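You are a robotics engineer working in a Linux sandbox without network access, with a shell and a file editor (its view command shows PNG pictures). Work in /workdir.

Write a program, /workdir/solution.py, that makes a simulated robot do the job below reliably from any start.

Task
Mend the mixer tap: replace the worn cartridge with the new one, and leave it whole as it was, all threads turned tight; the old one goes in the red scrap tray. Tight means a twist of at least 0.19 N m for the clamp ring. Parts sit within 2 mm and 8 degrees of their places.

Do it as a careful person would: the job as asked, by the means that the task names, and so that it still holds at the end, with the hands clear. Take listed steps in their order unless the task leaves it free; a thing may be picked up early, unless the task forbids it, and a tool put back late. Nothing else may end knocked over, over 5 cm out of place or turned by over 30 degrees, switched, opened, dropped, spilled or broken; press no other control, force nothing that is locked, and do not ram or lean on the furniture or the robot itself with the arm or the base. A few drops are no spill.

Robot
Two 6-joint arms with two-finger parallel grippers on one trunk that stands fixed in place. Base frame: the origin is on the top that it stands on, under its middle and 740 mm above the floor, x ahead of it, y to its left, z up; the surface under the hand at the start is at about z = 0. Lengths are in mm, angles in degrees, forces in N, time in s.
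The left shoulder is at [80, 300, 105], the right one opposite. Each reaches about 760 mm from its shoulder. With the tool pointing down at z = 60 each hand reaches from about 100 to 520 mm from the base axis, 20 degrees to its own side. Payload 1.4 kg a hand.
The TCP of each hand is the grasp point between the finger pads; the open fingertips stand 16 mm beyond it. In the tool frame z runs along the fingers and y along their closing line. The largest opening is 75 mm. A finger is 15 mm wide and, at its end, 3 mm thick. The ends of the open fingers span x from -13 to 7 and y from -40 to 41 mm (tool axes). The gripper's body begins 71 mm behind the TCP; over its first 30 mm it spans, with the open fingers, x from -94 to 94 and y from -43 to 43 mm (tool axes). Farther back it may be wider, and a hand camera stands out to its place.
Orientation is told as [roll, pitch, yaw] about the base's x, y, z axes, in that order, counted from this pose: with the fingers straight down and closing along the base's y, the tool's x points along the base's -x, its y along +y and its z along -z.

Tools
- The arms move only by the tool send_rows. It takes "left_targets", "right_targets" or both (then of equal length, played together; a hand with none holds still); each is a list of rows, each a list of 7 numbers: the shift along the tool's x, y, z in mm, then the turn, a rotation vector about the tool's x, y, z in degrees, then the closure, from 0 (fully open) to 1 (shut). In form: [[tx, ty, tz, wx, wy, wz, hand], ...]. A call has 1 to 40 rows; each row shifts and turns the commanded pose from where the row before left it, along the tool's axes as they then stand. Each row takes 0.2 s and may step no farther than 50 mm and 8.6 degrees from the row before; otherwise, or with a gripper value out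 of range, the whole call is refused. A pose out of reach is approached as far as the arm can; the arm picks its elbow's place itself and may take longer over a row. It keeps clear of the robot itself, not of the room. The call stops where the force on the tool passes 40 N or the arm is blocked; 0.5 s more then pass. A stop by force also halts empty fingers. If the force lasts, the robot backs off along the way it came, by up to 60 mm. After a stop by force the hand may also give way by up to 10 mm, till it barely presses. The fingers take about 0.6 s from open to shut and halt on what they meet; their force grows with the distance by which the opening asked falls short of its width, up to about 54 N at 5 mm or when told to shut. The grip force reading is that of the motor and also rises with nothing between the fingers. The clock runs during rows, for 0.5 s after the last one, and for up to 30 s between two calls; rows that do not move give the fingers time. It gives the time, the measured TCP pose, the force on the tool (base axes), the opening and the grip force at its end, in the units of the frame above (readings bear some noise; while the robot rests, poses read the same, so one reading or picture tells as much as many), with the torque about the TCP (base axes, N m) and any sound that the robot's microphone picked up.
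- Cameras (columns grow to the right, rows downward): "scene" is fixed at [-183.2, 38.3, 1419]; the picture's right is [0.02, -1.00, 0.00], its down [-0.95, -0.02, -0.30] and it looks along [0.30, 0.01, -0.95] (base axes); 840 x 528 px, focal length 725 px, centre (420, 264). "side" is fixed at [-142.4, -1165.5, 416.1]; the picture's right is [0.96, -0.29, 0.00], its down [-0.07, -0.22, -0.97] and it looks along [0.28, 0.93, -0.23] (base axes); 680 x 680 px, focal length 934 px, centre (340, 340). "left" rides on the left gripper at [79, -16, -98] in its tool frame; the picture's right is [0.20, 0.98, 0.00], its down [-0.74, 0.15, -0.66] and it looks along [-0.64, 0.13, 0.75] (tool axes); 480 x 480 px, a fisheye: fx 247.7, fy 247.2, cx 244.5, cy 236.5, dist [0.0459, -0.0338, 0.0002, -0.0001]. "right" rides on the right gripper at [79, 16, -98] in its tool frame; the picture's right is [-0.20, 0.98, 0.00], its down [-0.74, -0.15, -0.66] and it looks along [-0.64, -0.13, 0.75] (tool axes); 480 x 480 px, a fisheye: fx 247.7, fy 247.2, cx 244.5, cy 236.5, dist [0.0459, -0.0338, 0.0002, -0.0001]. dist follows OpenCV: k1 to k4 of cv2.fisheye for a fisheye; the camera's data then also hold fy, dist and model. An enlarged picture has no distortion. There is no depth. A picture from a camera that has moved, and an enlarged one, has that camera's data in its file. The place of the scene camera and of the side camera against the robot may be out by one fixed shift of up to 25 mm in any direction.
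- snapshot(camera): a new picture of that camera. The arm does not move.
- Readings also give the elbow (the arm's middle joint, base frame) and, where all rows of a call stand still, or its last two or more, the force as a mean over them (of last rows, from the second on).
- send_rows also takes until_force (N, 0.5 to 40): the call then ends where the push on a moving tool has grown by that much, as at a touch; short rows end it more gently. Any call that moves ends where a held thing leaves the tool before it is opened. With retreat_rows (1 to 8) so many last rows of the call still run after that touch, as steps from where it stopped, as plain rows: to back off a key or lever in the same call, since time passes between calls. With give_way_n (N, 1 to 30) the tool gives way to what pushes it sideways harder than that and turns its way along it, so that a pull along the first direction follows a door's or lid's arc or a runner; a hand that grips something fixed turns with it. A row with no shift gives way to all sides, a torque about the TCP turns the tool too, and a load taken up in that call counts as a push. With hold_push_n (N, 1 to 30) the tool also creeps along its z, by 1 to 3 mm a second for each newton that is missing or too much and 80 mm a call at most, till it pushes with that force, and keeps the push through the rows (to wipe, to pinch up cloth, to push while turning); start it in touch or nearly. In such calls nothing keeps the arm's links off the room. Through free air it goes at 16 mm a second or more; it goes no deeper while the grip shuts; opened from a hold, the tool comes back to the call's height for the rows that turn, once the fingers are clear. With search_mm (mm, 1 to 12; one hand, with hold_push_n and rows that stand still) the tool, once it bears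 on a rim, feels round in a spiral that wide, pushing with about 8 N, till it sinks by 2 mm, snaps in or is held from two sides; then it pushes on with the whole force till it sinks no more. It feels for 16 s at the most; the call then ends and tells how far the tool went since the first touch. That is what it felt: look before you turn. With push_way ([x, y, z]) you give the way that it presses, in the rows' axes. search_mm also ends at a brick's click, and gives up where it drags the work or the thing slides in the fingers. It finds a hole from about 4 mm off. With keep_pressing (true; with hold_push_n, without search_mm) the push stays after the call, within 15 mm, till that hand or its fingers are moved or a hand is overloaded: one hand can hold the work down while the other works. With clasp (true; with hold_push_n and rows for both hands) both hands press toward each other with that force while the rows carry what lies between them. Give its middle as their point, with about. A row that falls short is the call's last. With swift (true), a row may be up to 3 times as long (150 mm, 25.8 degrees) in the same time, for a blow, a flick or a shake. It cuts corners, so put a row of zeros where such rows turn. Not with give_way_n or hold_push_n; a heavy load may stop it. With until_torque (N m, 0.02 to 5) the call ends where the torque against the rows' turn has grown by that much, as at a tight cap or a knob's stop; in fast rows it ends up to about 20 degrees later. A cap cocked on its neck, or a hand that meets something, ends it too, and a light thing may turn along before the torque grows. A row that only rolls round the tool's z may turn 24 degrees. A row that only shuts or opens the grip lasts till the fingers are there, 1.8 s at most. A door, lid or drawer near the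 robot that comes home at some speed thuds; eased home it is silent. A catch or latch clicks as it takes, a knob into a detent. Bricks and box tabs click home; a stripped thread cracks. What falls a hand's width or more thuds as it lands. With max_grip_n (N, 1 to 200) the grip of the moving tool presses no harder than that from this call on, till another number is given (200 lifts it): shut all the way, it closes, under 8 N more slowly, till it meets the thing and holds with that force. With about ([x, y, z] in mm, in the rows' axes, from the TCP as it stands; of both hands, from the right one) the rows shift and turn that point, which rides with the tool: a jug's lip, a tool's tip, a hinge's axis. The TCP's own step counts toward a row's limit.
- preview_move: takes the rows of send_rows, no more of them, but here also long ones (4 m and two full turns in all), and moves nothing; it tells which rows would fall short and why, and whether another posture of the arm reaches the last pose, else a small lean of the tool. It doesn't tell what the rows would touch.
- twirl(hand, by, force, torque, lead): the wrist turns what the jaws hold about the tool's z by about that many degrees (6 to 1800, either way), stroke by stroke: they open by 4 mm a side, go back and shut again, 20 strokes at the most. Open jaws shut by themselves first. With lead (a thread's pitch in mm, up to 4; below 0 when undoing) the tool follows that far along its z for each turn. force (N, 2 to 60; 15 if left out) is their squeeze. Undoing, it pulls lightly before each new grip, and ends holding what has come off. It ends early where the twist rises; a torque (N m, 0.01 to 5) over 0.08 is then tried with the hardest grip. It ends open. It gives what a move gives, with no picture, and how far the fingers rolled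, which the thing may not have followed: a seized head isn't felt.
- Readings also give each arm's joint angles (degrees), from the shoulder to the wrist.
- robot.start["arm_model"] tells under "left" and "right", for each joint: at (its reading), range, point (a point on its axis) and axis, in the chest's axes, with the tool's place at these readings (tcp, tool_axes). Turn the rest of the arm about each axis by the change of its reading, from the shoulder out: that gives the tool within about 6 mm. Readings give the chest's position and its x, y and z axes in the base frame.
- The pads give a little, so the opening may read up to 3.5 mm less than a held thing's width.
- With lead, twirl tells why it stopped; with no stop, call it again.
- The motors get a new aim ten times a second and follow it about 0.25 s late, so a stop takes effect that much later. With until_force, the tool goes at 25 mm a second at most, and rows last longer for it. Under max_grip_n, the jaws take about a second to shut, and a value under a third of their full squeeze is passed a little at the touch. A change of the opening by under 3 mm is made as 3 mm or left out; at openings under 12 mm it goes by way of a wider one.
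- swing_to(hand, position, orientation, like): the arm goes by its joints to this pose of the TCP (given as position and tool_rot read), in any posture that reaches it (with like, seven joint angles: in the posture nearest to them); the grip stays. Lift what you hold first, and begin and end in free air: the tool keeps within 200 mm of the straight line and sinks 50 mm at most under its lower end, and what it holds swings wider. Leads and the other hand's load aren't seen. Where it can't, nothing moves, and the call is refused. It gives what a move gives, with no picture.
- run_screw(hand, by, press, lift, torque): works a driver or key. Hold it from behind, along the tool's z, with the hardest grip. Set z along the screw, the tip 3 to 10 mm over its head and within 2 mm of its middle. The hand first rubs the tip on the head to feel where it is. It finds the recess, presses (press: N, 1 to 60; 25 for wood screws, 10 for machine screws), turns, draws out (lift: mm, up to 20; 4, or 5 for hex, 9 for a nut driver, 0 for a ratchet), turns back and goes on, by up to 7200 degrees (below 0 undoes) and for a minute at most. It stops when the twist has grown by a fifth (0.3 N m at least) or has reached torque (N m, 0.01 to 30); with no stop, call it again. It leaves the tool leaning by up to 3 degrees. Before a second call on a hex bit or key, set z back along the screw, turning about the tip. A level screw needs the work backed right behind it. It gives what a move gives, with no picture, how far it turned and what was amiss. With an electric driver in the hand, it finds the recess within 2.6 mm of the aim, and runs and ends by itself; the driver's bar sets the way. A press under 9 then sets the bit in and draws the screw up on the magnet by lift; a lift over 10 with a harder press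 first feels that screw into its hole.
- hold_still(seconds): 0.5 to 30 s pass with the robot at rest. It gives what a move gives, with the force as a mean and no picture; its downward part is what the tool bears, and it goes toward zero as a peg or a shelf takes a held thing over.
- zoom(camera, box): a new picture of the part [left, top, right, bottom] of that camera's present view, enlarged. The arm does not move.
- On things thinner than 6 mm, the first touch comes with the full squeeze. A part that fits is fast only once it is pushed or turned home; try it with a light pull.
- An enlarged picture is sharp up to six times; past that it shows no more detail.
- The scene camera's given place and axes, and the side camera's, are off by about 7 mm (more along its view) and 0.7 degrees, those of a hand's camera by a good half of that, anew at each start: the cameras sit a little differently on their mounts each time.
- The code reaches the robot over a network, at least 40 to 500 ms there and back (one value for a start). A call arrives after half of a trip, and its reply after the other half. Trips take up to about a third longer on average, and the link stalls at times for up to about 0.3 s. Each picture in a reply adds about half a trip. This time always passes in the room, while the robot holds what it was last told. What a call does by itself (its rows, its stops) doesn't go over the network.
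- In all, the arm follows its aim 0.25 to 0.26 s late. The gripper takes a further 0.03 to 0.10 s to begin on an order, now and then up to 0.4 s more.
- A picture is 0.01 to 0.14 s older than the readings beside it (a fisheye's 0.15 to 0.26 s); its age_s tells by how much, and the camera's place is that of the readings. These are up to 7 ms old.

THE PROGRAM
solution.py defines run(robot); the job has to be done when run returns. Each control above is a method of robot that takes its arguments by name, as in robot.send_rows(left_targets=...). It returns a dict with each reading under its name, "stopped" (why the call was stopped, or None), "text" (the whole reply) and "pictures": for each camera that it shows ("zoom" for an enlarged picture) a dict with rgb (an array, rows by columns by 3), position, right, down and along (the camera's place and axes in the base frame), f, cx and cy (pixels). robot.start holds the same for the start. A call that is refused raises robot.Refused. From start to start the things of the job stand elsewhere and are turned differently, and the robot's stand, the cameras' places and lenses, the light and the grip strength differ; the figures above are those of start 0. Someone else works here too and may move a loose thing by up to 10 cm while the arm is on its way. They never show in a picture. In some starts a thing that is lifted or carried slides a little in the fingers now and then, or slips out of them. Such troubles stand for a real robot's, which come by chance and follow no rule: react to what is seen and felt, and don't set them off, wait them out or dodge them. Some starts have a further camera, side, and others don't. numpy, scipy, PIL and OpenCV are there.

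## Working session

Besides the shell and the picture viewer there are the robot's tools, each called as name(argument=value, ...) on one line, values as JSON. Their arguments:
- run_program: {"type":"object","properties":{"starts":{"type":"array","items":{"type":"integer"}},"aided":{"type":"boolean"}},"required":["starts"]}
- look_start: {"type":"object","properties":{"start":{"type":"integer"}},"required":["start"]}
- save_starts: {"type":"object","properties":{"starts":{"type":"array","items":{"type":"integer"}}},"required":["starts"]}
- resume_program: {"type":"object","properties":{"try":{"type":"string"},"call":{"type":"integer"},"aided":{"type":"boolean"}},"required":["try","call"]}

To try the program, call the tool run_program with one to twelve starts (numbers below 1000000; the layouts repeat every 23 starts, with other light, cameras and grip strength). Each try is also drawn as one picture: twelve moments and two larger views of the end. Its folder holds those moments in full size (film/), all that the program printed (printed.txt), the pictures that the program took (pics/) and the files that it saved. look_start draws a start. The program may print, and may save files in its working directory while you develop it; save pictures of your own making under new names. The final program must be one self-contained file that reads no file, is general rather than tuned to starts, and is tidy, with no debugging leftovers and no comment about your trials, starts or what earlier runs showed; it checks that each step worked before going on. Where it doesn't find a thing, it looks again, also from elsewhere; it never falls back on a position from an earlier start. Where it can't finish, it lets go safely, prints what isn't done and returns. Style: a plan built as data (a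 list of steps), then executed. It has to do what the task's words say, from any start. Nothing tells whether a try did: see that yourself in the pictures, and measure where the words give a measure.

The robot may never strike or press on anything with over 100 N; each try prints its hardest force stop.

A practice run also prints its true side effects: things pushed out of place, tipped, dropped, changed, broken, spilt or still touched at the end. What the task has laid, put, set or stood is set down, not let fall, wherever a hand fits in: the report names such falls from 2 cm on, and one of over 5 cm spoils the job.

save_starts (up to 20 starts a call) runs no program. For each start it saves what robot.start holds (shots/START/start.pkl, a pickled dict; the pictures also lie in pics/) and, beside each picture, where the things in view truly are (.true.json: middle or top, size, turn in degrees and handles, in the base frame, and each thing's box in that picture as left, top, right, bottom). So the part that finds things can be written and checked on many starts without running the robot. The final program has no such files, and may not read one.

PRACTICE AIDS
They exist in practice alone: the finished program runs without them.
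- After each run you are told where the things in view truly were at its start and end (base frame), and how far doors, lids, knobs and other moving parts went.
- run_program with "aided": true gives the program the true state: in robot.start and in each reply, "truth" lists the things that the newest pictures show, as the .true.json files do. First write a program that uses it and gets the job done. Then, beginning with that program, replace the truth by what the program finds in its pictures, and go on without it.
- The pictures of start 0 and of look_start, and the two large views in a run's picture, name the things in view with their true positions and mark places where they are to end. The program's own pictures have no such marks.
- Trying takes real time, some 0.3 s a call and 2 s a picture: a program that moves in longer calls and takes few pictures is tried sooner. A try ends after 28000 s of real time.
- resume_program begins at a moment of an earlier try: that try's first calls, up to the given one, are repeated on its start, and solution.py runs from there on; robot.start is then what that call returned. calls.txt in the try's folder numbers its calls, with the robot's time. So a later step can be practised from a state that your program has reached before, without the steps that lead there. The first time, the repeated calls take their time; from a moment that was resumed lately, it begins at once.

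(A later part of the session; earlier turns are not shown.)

View /workdir/v/scenes0.png

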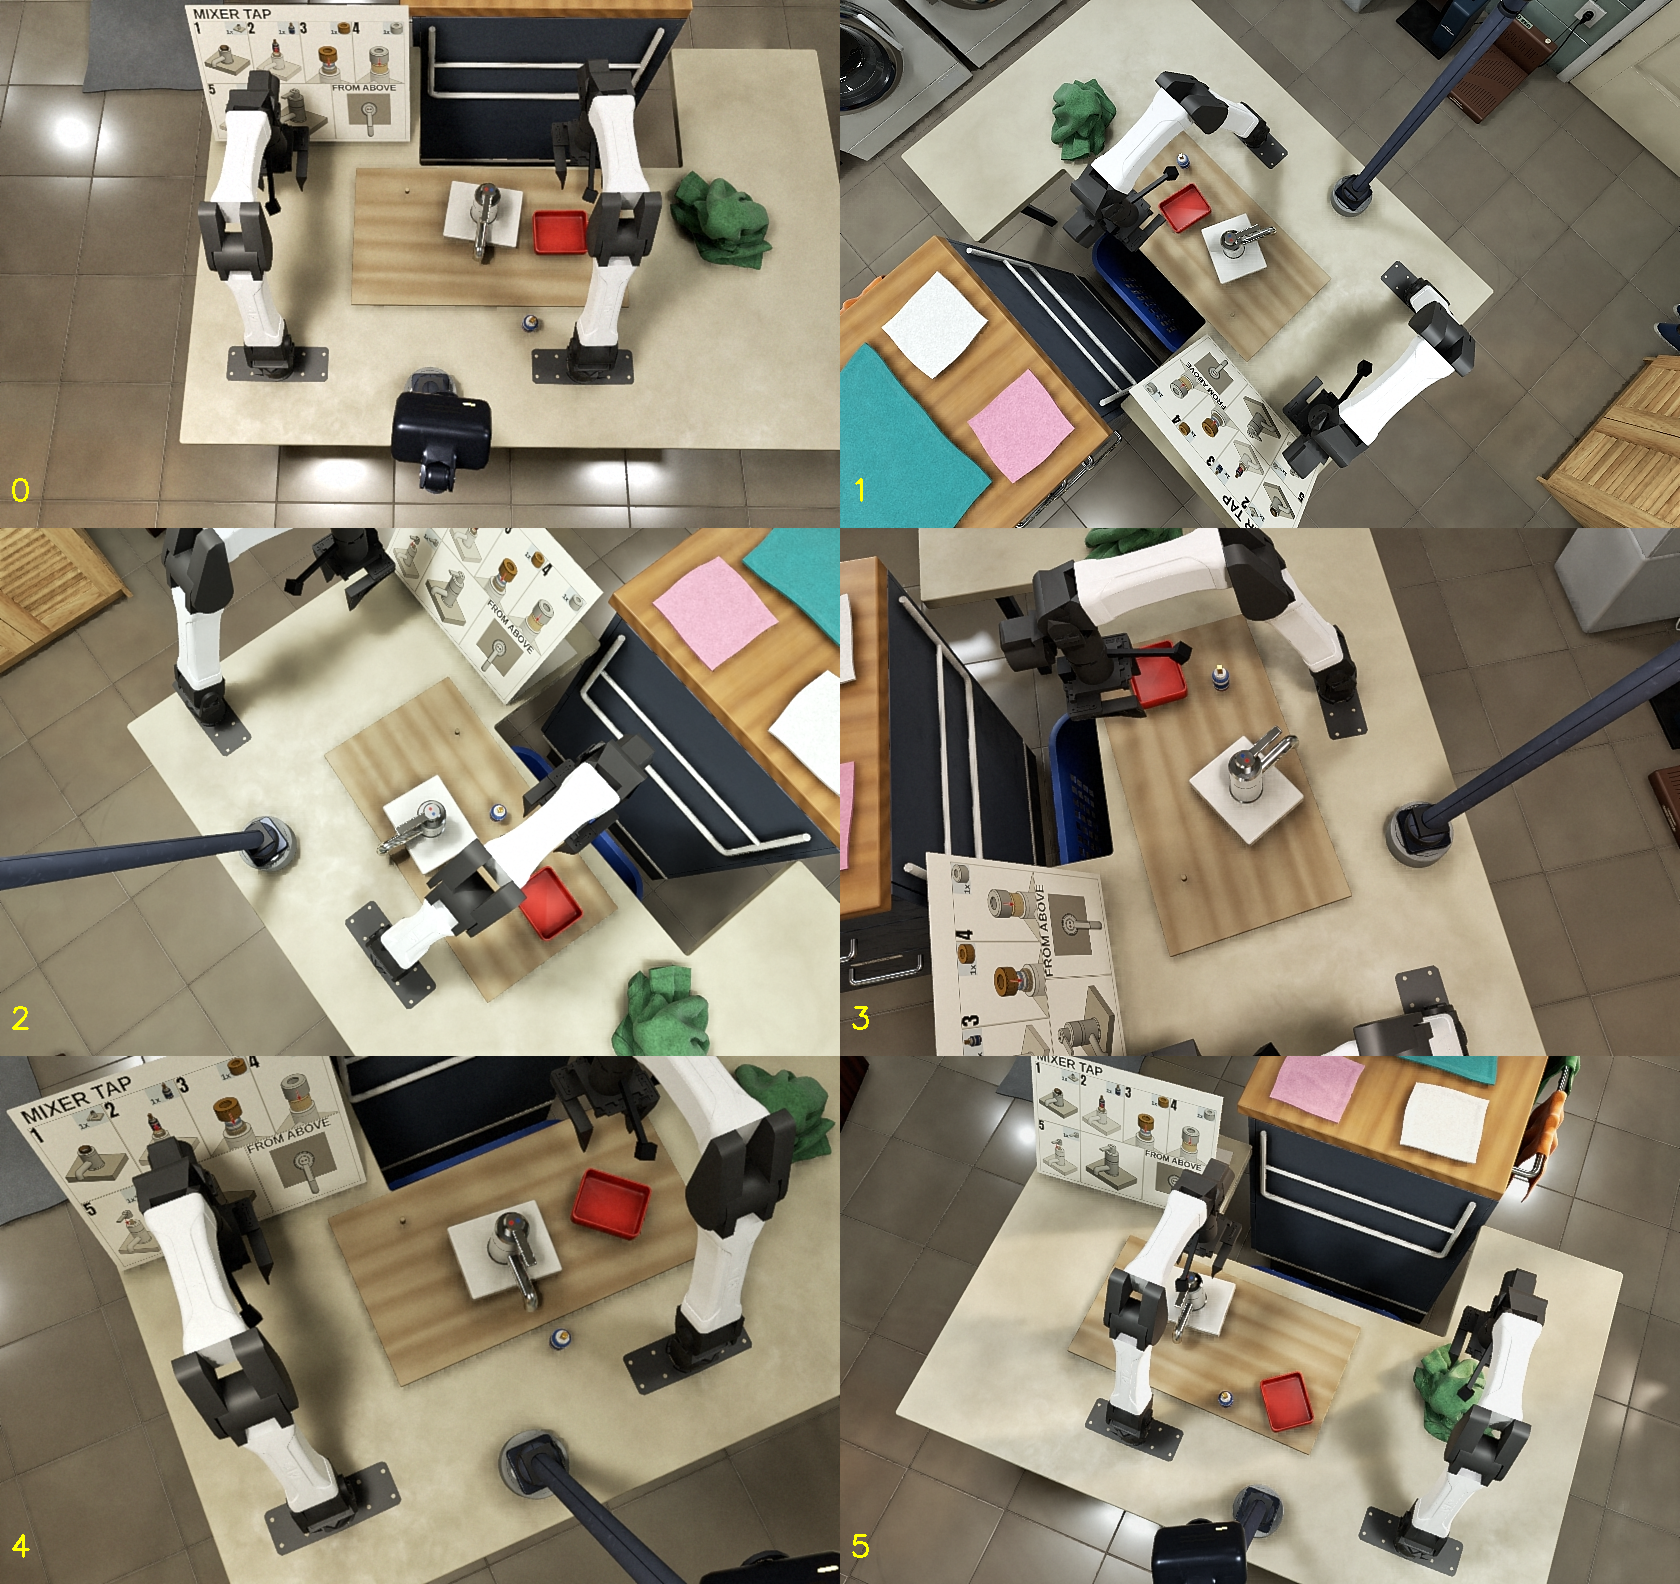

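View /workdir/v/scenes1.png

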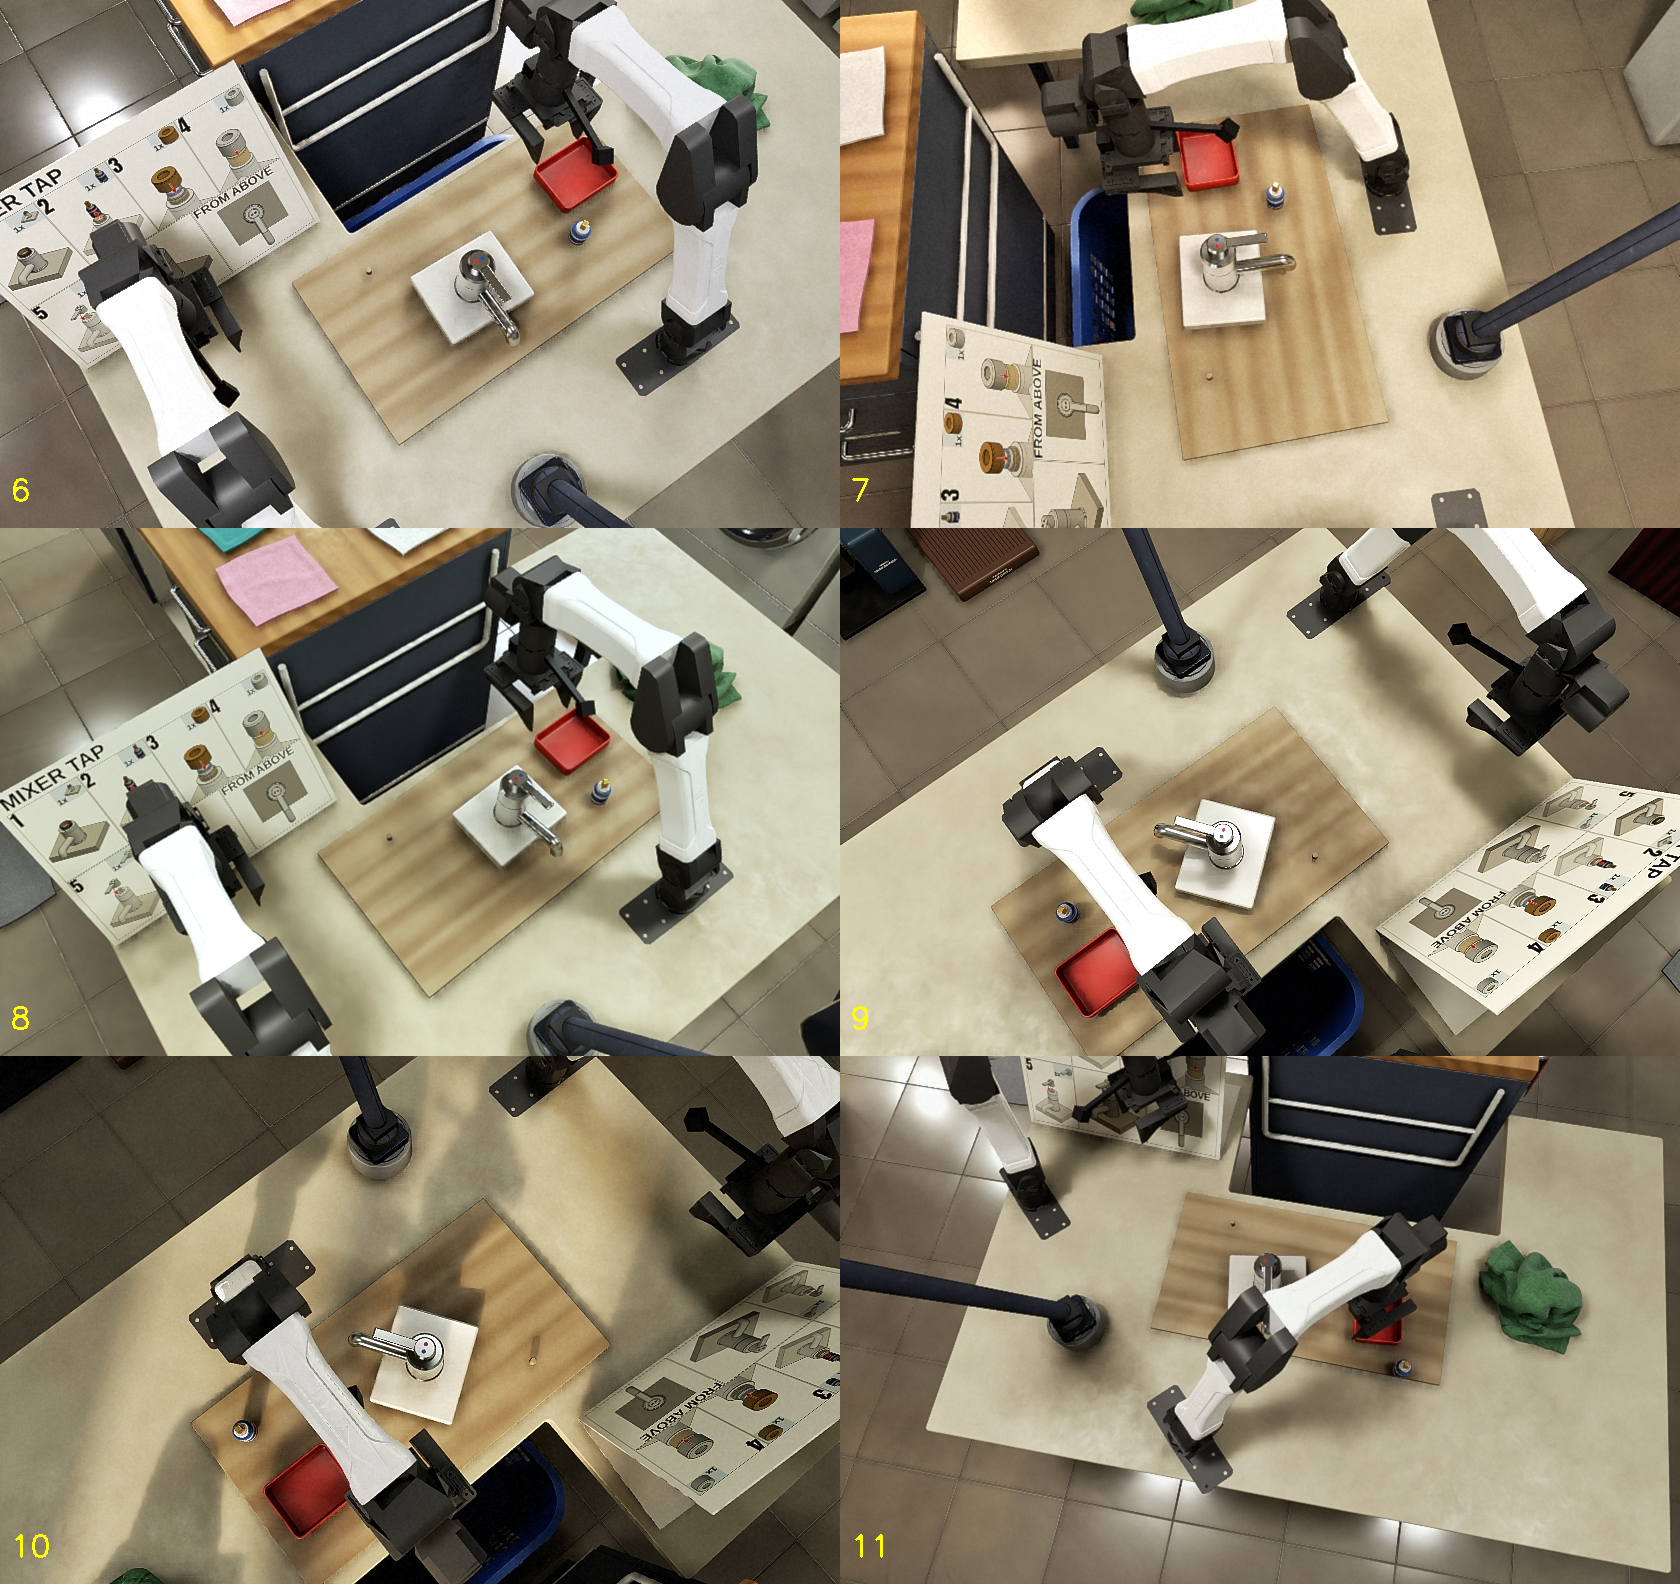

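View /workdir/v/scenes2.png

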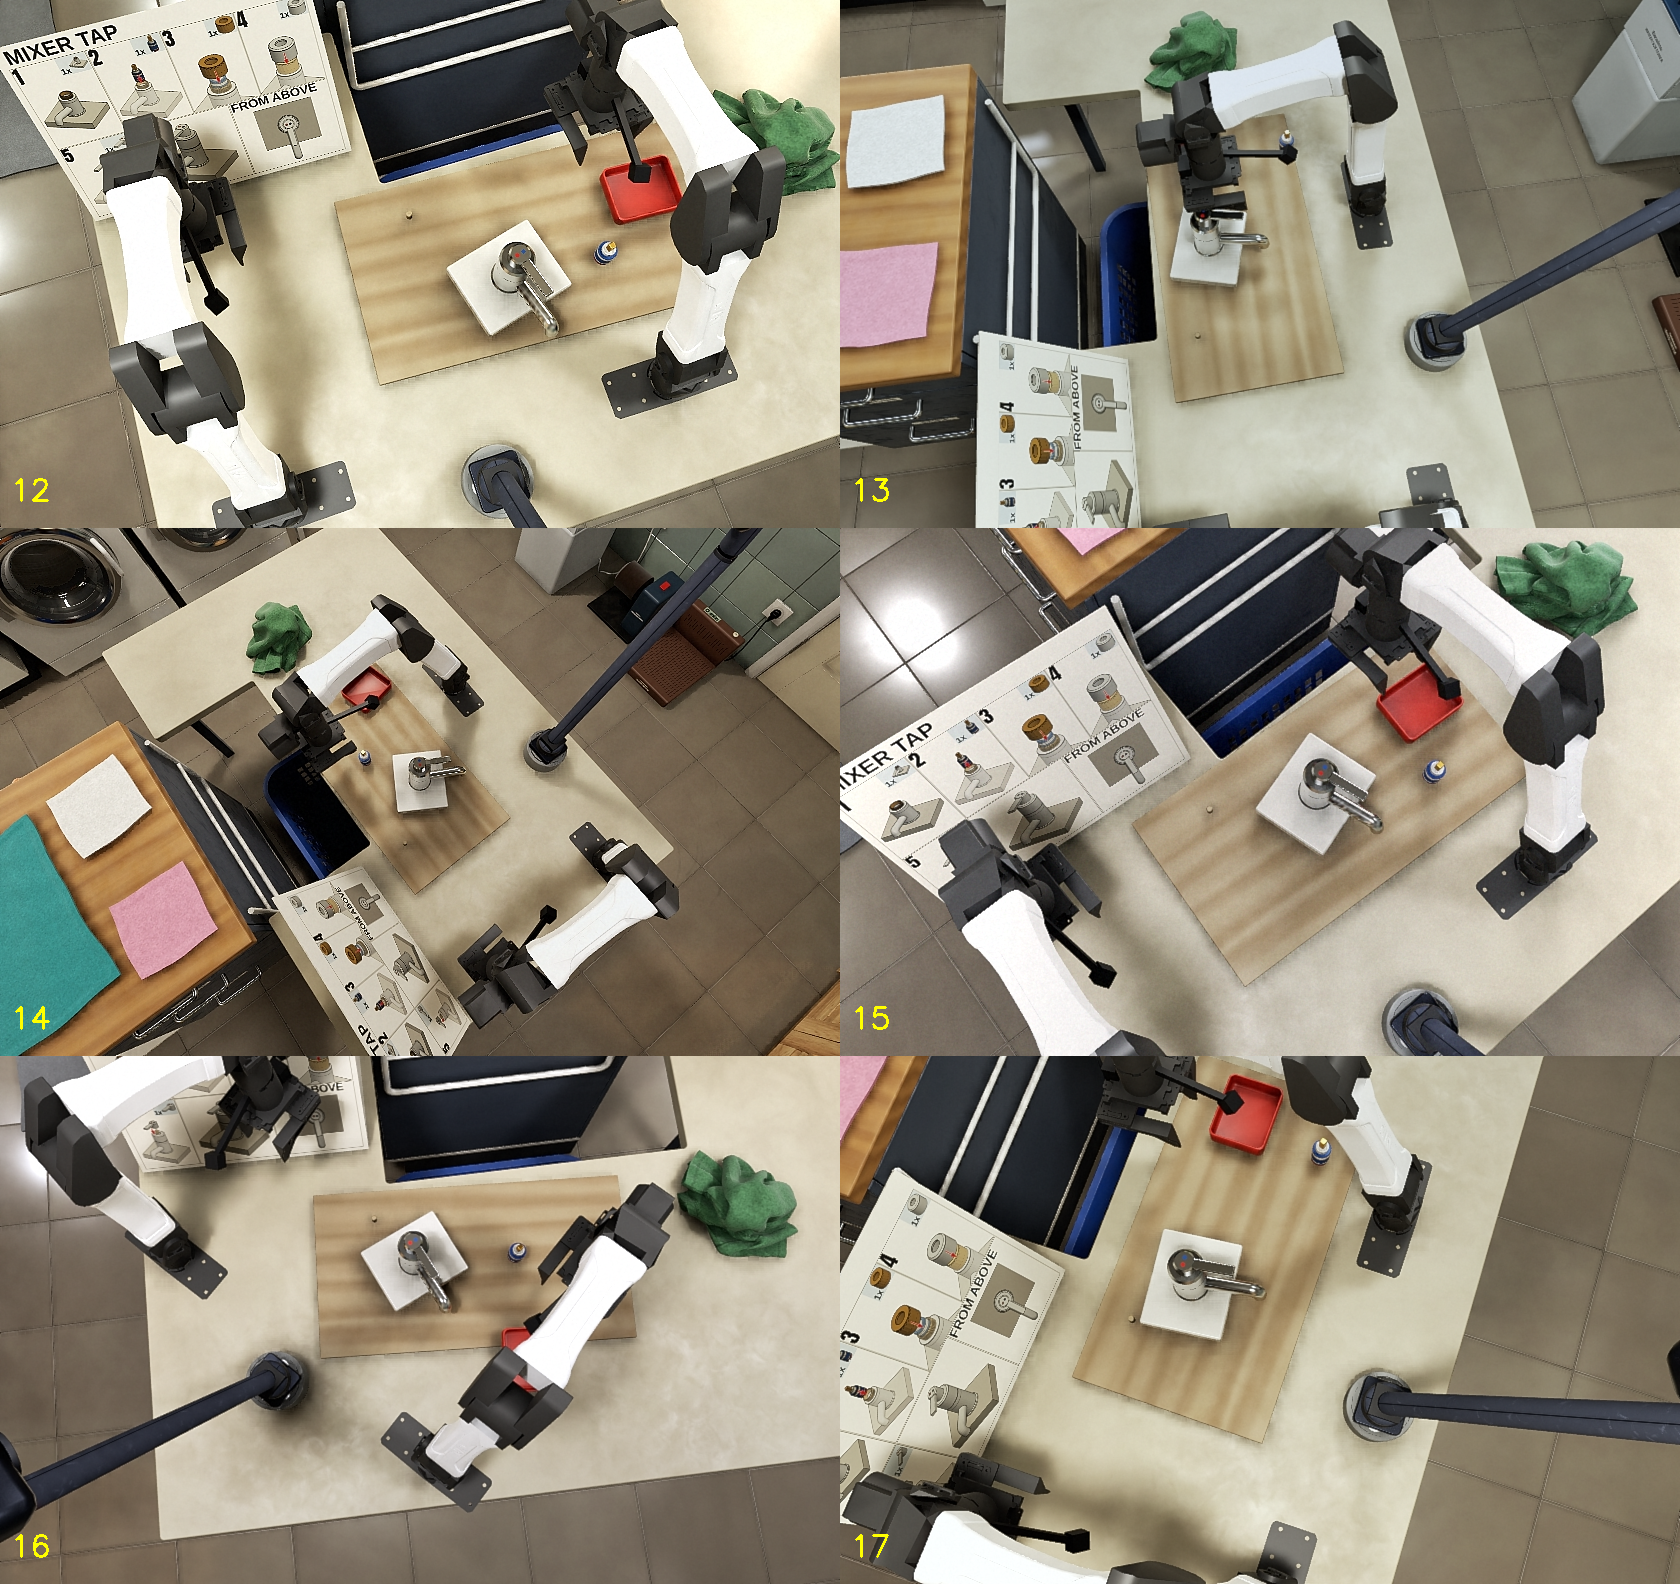

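```bash
cd /workdir; cat > solution.py <<'EOF'
import numpy as np, cv2
def proj(p, X):
    d=np.array(X,float)-p['position']
    return np.array([p['cx']+p['f']*d@p['right']/(d@p['along']), p['cy']+p['f']*d@p['down']/(d@p['along'])])
def run(robot):
    s=robot.start
    tr={t['name']:t for t in s['truth']['things']} if isinstance(s['truth'],dict) else {t['name']:t for t in s['truth']}
    print(s['truth'])
    r=robot.send_rows(left_targets=[[20,10,-10,0,0,0,0]]*10)
    print(r['text']); print(r.keys()); print(r['pictures'].keys())
    sc=s['pictures']['scene']
    b=tr['mixer tap leaflet']['box']
    r=robot.zoom(camera='scene',box=[185,5,410,141]); print(r['text']); print({k:(v if k!='rgb' else v.shape) for k,v in r['pictures']['zoom'].items()})
    for cam in ('scene','side'):
        for n,h in (('dome cover',60),('new cartridge',30)):
            u=proj(s['pictures'][cam],tr[n]['centre'])
            r=robot.zoom(camera=cam,box=[int(u[0]-h),int(u[1]-h),int(u[0]+h),int(u[1]+h)])
            print(r['text'], {k:(v if k!='rgb' else v.shape) for k,v in r['pictures']['zoom'].items()})
    r=robot.zoom(camera='scene',box=[185,15,300,80])
    r=robot.zoom(camera='scene',box=[295,15,410,80])
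    r=robot.zoom(camera='scene',box=[185,76,300,141])
    r=robot.zoom(camera='scene',box=[295,76,410,141])
    r=robot.zoom(camera='right',box=[360,40,480,200]);print(r['text'], {k:(v if k!='rgb' else v.shape) for k,v in r['pictures']['zoom'].items()})
EOF
```

```text
(no output)
```

run_program(starts=[0], aided=true)

```text
start 0: the program crashed; ended at 2 s after 1 calls; force stops 0; side effects: none; picture: runs/003_start0/film.png
truly, at the start (base frame, mm): mixer tap body middle [343.0, -104.0, 58.0], turned -99.0 degrees; new cartridge middle [141.0, -197.0, 30.0], turned 145.0 degrees; dome cover middle [370.0, -108.0, 113.0], turned -99.0 degrees; tap lever middle [343.0, -104.0, 146.0], turned -99.0 degrees; scrap top [331.0, -265.0, 12.0], turned 91.0 degrees; red scrap tray middle [331.0, -265.0, 22.0], turned 91.0 degrees; mixer tap board middle [330.0, -120.0, 12.0], turned -90.0 degrees; mixer tap leaflet middle [639.0, 257.0, 133.0], turned -90.0 degrees; green t-shirt middle [361.0, -602.0, 32.0], its own corners (two of the hem, then the upper outer ends) [[365.0, -681.0, 1.0], [357.0, -609.0, 1.0], [459.0, -553.0, 1.0], [284.0, -657.0, 1.0]], the middle of its top edge [383.0, -518.0, 5.0], 20% lying open
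truly, at the end (base frame, mm): mixer tap body middle [343.0, -104.0, 58.0], turned -99.0 degrees; new cartridge middle [141.0, -197.0, 30.0], turned 145.0 degrees; dome cover middle [370.0, -108.0, 113.0], turned -99.0 degrees; tap lever middle [343.0, -104.0, 146.0], turned -99.0 degrees; scrap top [331.0, -265.0, 12.0], turned 91.0 degrees; red scrap tray middle [331.0, -265.0, 22.0], turned 91.0 degrees; mixer tap board middle [330.0, -120.0, 12.0], turned -90.0 degrees; green t-shirt middle [361.0, -602.0, 32.0], its own corners (two of the hem, then the upper outer ends) [[365.0, -681.0, 1.0], [357.0, -609.0, 1.0], [459.0, -553.0, 1.0], [284.0, -657.0, 1.0]], the middle of its top edge [383.0, -518.0, 5.0], 20% lying open; mixer tap leaflet middle [639.0, 257.0, 133.0], turned -90.0 degrees
], 'size': [110.0, 90.0, 28.0], 'yaw': 91.0, 'tilt': 0, 'foot_top_z': [8.0, 36.0]}, {'name': 'mixer tap board', 'centre': [330.0, -120.0, 12.0], 'size': [560.0, 300.0, 23.0], 'yaw': -90.0, 'tilt': 0, 'foot_top_z': [0.0, 23.0]}, {'name': 'mixer tap leaflet', 'centre': [639.0, 257.0, 133.0], 'size': [420.0, 193.0, 265.0], 'yaw': -90.0, 'tilt': 0, 'foot_top_z': [0.0, 265.0]}, {'name': 'green t-shirt', 'centre': [361.0, -602.0, 32.0], 'corners': [[405.0, -503.0, 2.0], [261.0, -673.0, 4.0], [310.0, -703.0, 4.0], [478.0, -555.0, 8.0]], 'top_z': 111.0, 'own_corners': [[365.0, -681.0, 1.0], [357.0, -609.0, 1.0], [459.0, -553.0, 1.0], [284.0, -657.0, 1.0]], 'lies_open': 0.2, 'neck': [383.0, -518.0, 5.0]}]
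clock: 2.2
left_position: [276.7, 355.2, 171.9]
left_tool_rot: [-0.7, 1.6, 0.4]
left_wrist_force: [1.4, -0.6, 0.8]
left_wrist_torque: [-0.03, -0.01, 0.0]
left_grip_width: 75.0
left_grasp_force: 0.1
left_joint angles: [-12.2, 1.1, 0.0, 93.1, 87.5, 89.7, -11.8]
left_elbow: [85.1, 305.1, 369.0]
left hand out of reach, approached as far as the arm can: row 7 (row 7: joint 4 at its end (1 is at the shoulder); short by 22.0 mm and 0.0 degrees)
right_position: [398.4, -295.1, 124.7]
right_tool_rot: [0.4, 0.5, -0.1]
right_wrist_force: [0.2, 0.9, -0.6]
right_wrist_torque: [0.01, 0.0, 0.01]
right_grip_width: 75.0
right_grasp_force: 0.2
right_joint angles: [0.6, 25.3, 0.0, 73.7, 81.5, 89.6, 0.7]
right_elbow: [193.0, -299.0, 344.0]
left joints allow a turn about the tool's z of: [60.0, -90.0]
chest position: [0.0, -0.0, 105.0]
chest axes: [[1.0, 0.0, 0.0], [0.0, 1.0, 0.0], [0.0, 0.0, 1.0]]
dict_keys(['stopped', 'text', 'clock', 'left_position', 'left_tool_rot', 'left_wrist_force', 'left_wrist_torque', 'left_grip_width', 'left_grasp_force', 'left_joint angles', 'left_elbow', 'left hand out of reach, approached as far as the arm can', 'right_position', 'right_tool_rot', 'right_wrist_force', 'right_wrist_torque', 'right_grip_width', 'right_grasp_force', 'right_joint angles', 'right_elbow', "left joints allow a turn about the tool's z of", 'chest position', 'chest axes', 'truth', 'pictures'])
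dict_keys([])
Traceback (most recent call last):
  File "solution.py", line 12, in run
    b=tr['mixer tap leaflet']['box']
      ~~~~~~~~~~~~~~~~~~~~~~~^^^^^^^
KeyError: 'box'
```

```bash
cd /workdir; sed -i "/b=tr\['mixer/d; /print(s\['truth'\])/d; s/\[\[20,10,-10,0,0,0,0\]\]\*10/[[15,20,0,0,0,0,0]]*10/" solution.py; ls -R runs | head -40; cat runs/003_start0/calls.txt
```

```text
runs:
003_start0

runs/003_start0:
calls.txt
film
film.png
pics
printed.txt
solution.py

runs/003_start0/film:
00_0s.png
01_0s.png
02_0s.png
03_0s.png
04_0s.png
05_0s.png
06_2s.png
07_2s.png
08_2s.png
09_2s.png
10_2s.png
11_2s.png

runs/003_start0/pics:
000_left.json
000_left.png
000_right.json
000_right.png
000_scene.json
000_scene.png
000_side.json
000_side.png
1 2.2 s send_rows
```

run_program(starts=[0], aided=true)

```text
start 0: the program ran to its end; ended at 8 s after 11 calls; force stops 0; side effects: none; picture: runs/004_start0/film.png
truly, at the start (base frame, mm): mixer tap body middle [343.0, -104.0, 58.0], turned -99.0 degrees; new cartridge middle [141.0, -197.0, 30.0], turned 145.0 degrees; dome cover middle [370.0, -108.0, 113.0], turned -99.0 degrees; tap lever middle [343.0, -104.0, 146.0], turned -99.0 degrees; scrap top [331.0, -265.0, 12.0], turned 91.0 degrees; red scrap tray middle [331.0, -265.0, 22.0], turned 91.0 degrees; mixer tap board middle [330.0, -120.0, 12.0], turned -90.0 degrees; mixer tap leaflet middle [639.0, 257.0, 133.0], turned -90.0 degrees; green t-shirt middle [361.0, -602.0, 32.0], its own corners (two of the hem, then the upper outer ends) [[365.0, -681.0, 1.0], [357.0, -609.0, 1.0], [459.0, -553.0, 1.0], [284.0, -657.0, 1.0]], the middle of its top edge [383.0, -518.0, 5.0], 20% lying open
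truly, at the end (base frame, mm): mixer tap body middle [343.0, -104.0, 58.0], turned -99.0 degrees; new cartridge middle [141.0, -197.0, 30.0], turned 145.0 degrees; dome cover middle [370.0, -108.0, 113.0], turned -99.0 degrees; tap lever middle [343.0, -104.0, 146.0], turned -99.0 degrees; scrap top [331.0, -265.0, 12.0], turned 91.0 degrees; red scrap tray middle [331.0, -265.0, 22.0], turned 91.0 degrees; mixer tap board middle [330.0, -120.0, 12.0], turned -90.0 degrees; green t-shirt middle [361.0, -602.0, 32.0], its own corners (two of the hem, then the upper outer ends) [[365.0, -681.0, 1.0], [357.0, -609.0, 1.0], [459.0, -553.0, 1.0], [284.0, -657.0, 1.0]], the middle of its top edge [383.0, -518.0, 5.0], 20% lying open
, 89.6, 0.7]
right_elbow: [193.0, -299.0, 344.0]
left joints allow a turn about the tool's z of: [80.0, -170.0]
chest position: [0.0, -0.0, 105.0]
chest axes: [[1.0, 0.0, 0.0], [0.0, 1.0, 0.0], [0.0, 0.0, 1.0]]
dict_keys(['stopped', 'text', 'clock', 'left_position', 'left_tool_rot', 'left_wrist_force', 'left_wrist_torque', 'left_grip_width', 'left_grasp_force', 'left_joint angles', 'left_elbow', 'right_position', 'right_tool_rot', 'right_wrist_force', 'right_wrist_torque', 'right_grip_width', 'right_grasp_force', 'right_joint angles', 'right_elbow', "left joints allow a turn about the tool's z of", 'chest position', 'chest axes', 'truth', 'pictures'])
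dict_keys([])
3.73 times; it has an f, cx and cy of its own
{'position': array([-183.2,   38.3, 1419. ]), 'right': array([ 0.0184, -0.9998,  0.    ]), 'down': array([-0.9539, -0.0175, -0.2997]), 'along': array([ 0.2996,  0.0055, -0.954 ]), 'f': 2707.9, 'cx': 877.3, 'cy': 977.1, 'age_s': 0.081, 'rgb': (528, 840, 3)}
4.40 times; it has an f, cx and cy of its own {'position': array([-183.2,   38.3, 1419. ]), 'right': array([ 0.0184, -0.9998,  0.    ]), 'down': array([-0.9539, -0.0175, -0.2997]), 'along': array([ 0.2996,  0.0055, -0.954 ]), 'f': 3191.5, 'cx': 68.0, 'cy': 567.6, 'age_s': 0.091, 'rgb': (528, 840, 3)}
8.80 times; it has an f, cx and cy of its own {'position': array([-183.2,   38.3, 1419. ]), 'right': array([ 0.0184, -0.9998,  0.    ]), 'down': array([-0.9539, -0.0175, -0.2997]), 'along': array([ 0.2996,  0.0055, -0.954 ]), 'f': 6382.9, 'cx': -662.4, 'cy': -228.8, 'age_s': 0.091, 'rgb': (528, 840, 3)}
5.67 times; it has an f, cx and cy of its own {'position': array([ -142.4, -1165.5,   416.1]), 'right': array([ 0.9578, -0.2873,  0.    ]), 'down': array([-0.0668, -0.2228, -0.9726]), 'along': array([ 0.2795,  0.9316, -0.2326]), 'f': 5293.5, 'cx': -481.7, 'cy': 232.3, 'age_s': 0.094, 'rgb': (680, 680, 3)}
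11.33 times; it has an f, cx and cy of its own {'position': array([ -142.4, -1165.5,   416.1]), 'right': array([ 0.9578, -0.2873,  0.    ]), 'down': array([-0.0668, -0.2228, -0.9726]), 'along': array([ 0.2795,  0.9316, -0.2326]), 'f': 10586.9, 'cx': 408.0, 'cy': -1042.7, 'age_s': 0.081, 'rgb': (680, 680, 3)}
0.98 times; it has an f, cx and cy of its own {'position': array([ 320.2, -279.6,  223.2]), 'right': array([0.2063, 0.9785, 0.0046]), 'down': array([ 0.7431, -0.1598,  0.6499]), 'along': array([ 0.6367, -0.1306, -0.76  ]), 'f': 241.7, 'cx': -38.6, 'cy': 518.2, 'age_s': 0.192, 'rgb': (480, 480, 3)}
```

```bash
cd /workdir; ls runs/004_start0/pics; cat runs/004_start0/calls.txt; python3 -c "
import cv2,numpy as np,glob
f=sorted(glob.glob('runs/004_start0/pics/*zoom*.png'));print(f)
I=[cv2.imread(x) for x in f]
print([i.shape for i in I])
cv2.imwrite('v/a.png',np.vstack([np.hstack(I[5:7]),np.hstack(I[7:9])]))
cv2.imwrite('v/b.png',np.vstack([np.hstack(I[1:3])[:,160:160+1360],np.hstack(I[3:5])]))
"
```

```text
000_left.json
000_left.png
000_right.json
000_right.png
000_scene.json
000_scene.png
000_side.json
000_side.png
002_zoom.json
002_zoom.png
003_zoom.json
003_zoom.png
004_zoom.json
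004_zoom.png
005_zoom.json
005_zoom.png
006_zoom.json
006_zoom.png
008_zoom.json
008_zoom.png
009_zoom.json
009_zoom.png
010_zoom.json
010_zoom.png
011_zoom.json
011_zoom.png
012_zoom.json
012_zoom.png
1 2.8 s send_rows
2 3.1 s zoom
3 3.6 s zoom
4 4.1 s zoom
5 4.6 s zoom
6 5.2 s zoom
7 5.7 s zoom
8 6.2 s zoom
9 6.9 s zoom
10 7.4 s zoom
11 7.9 s zoom
['runs/004_start0/pics/002_zoom.png', 'runs/004_start0/pics/003_zoom.png', 'runs/004_start0/pics/004_zoom.png', 'runs/004_start0/pics/005_zoom.png', 'runs/004_start0/pics/006_zoom.png', 'runs/004_start0/pics/008_zoom.png', 'runs/004_start0/pics/009_zoom.png', 'runs/004_start0/pics/010_zoom.png', 'runs/004_start0/pics/011_zoom.png', 'runs/004_start0/pics/012_zoom.png']
[(528, 840, 3), (528, 840, 3), (528, 840, 3), (680, 680, 3), (680, 680, 3), (528, 840, 3), (528, 840, 3), (528, 840, 3), (528, 840, 3), (480, 480, 3)]
```

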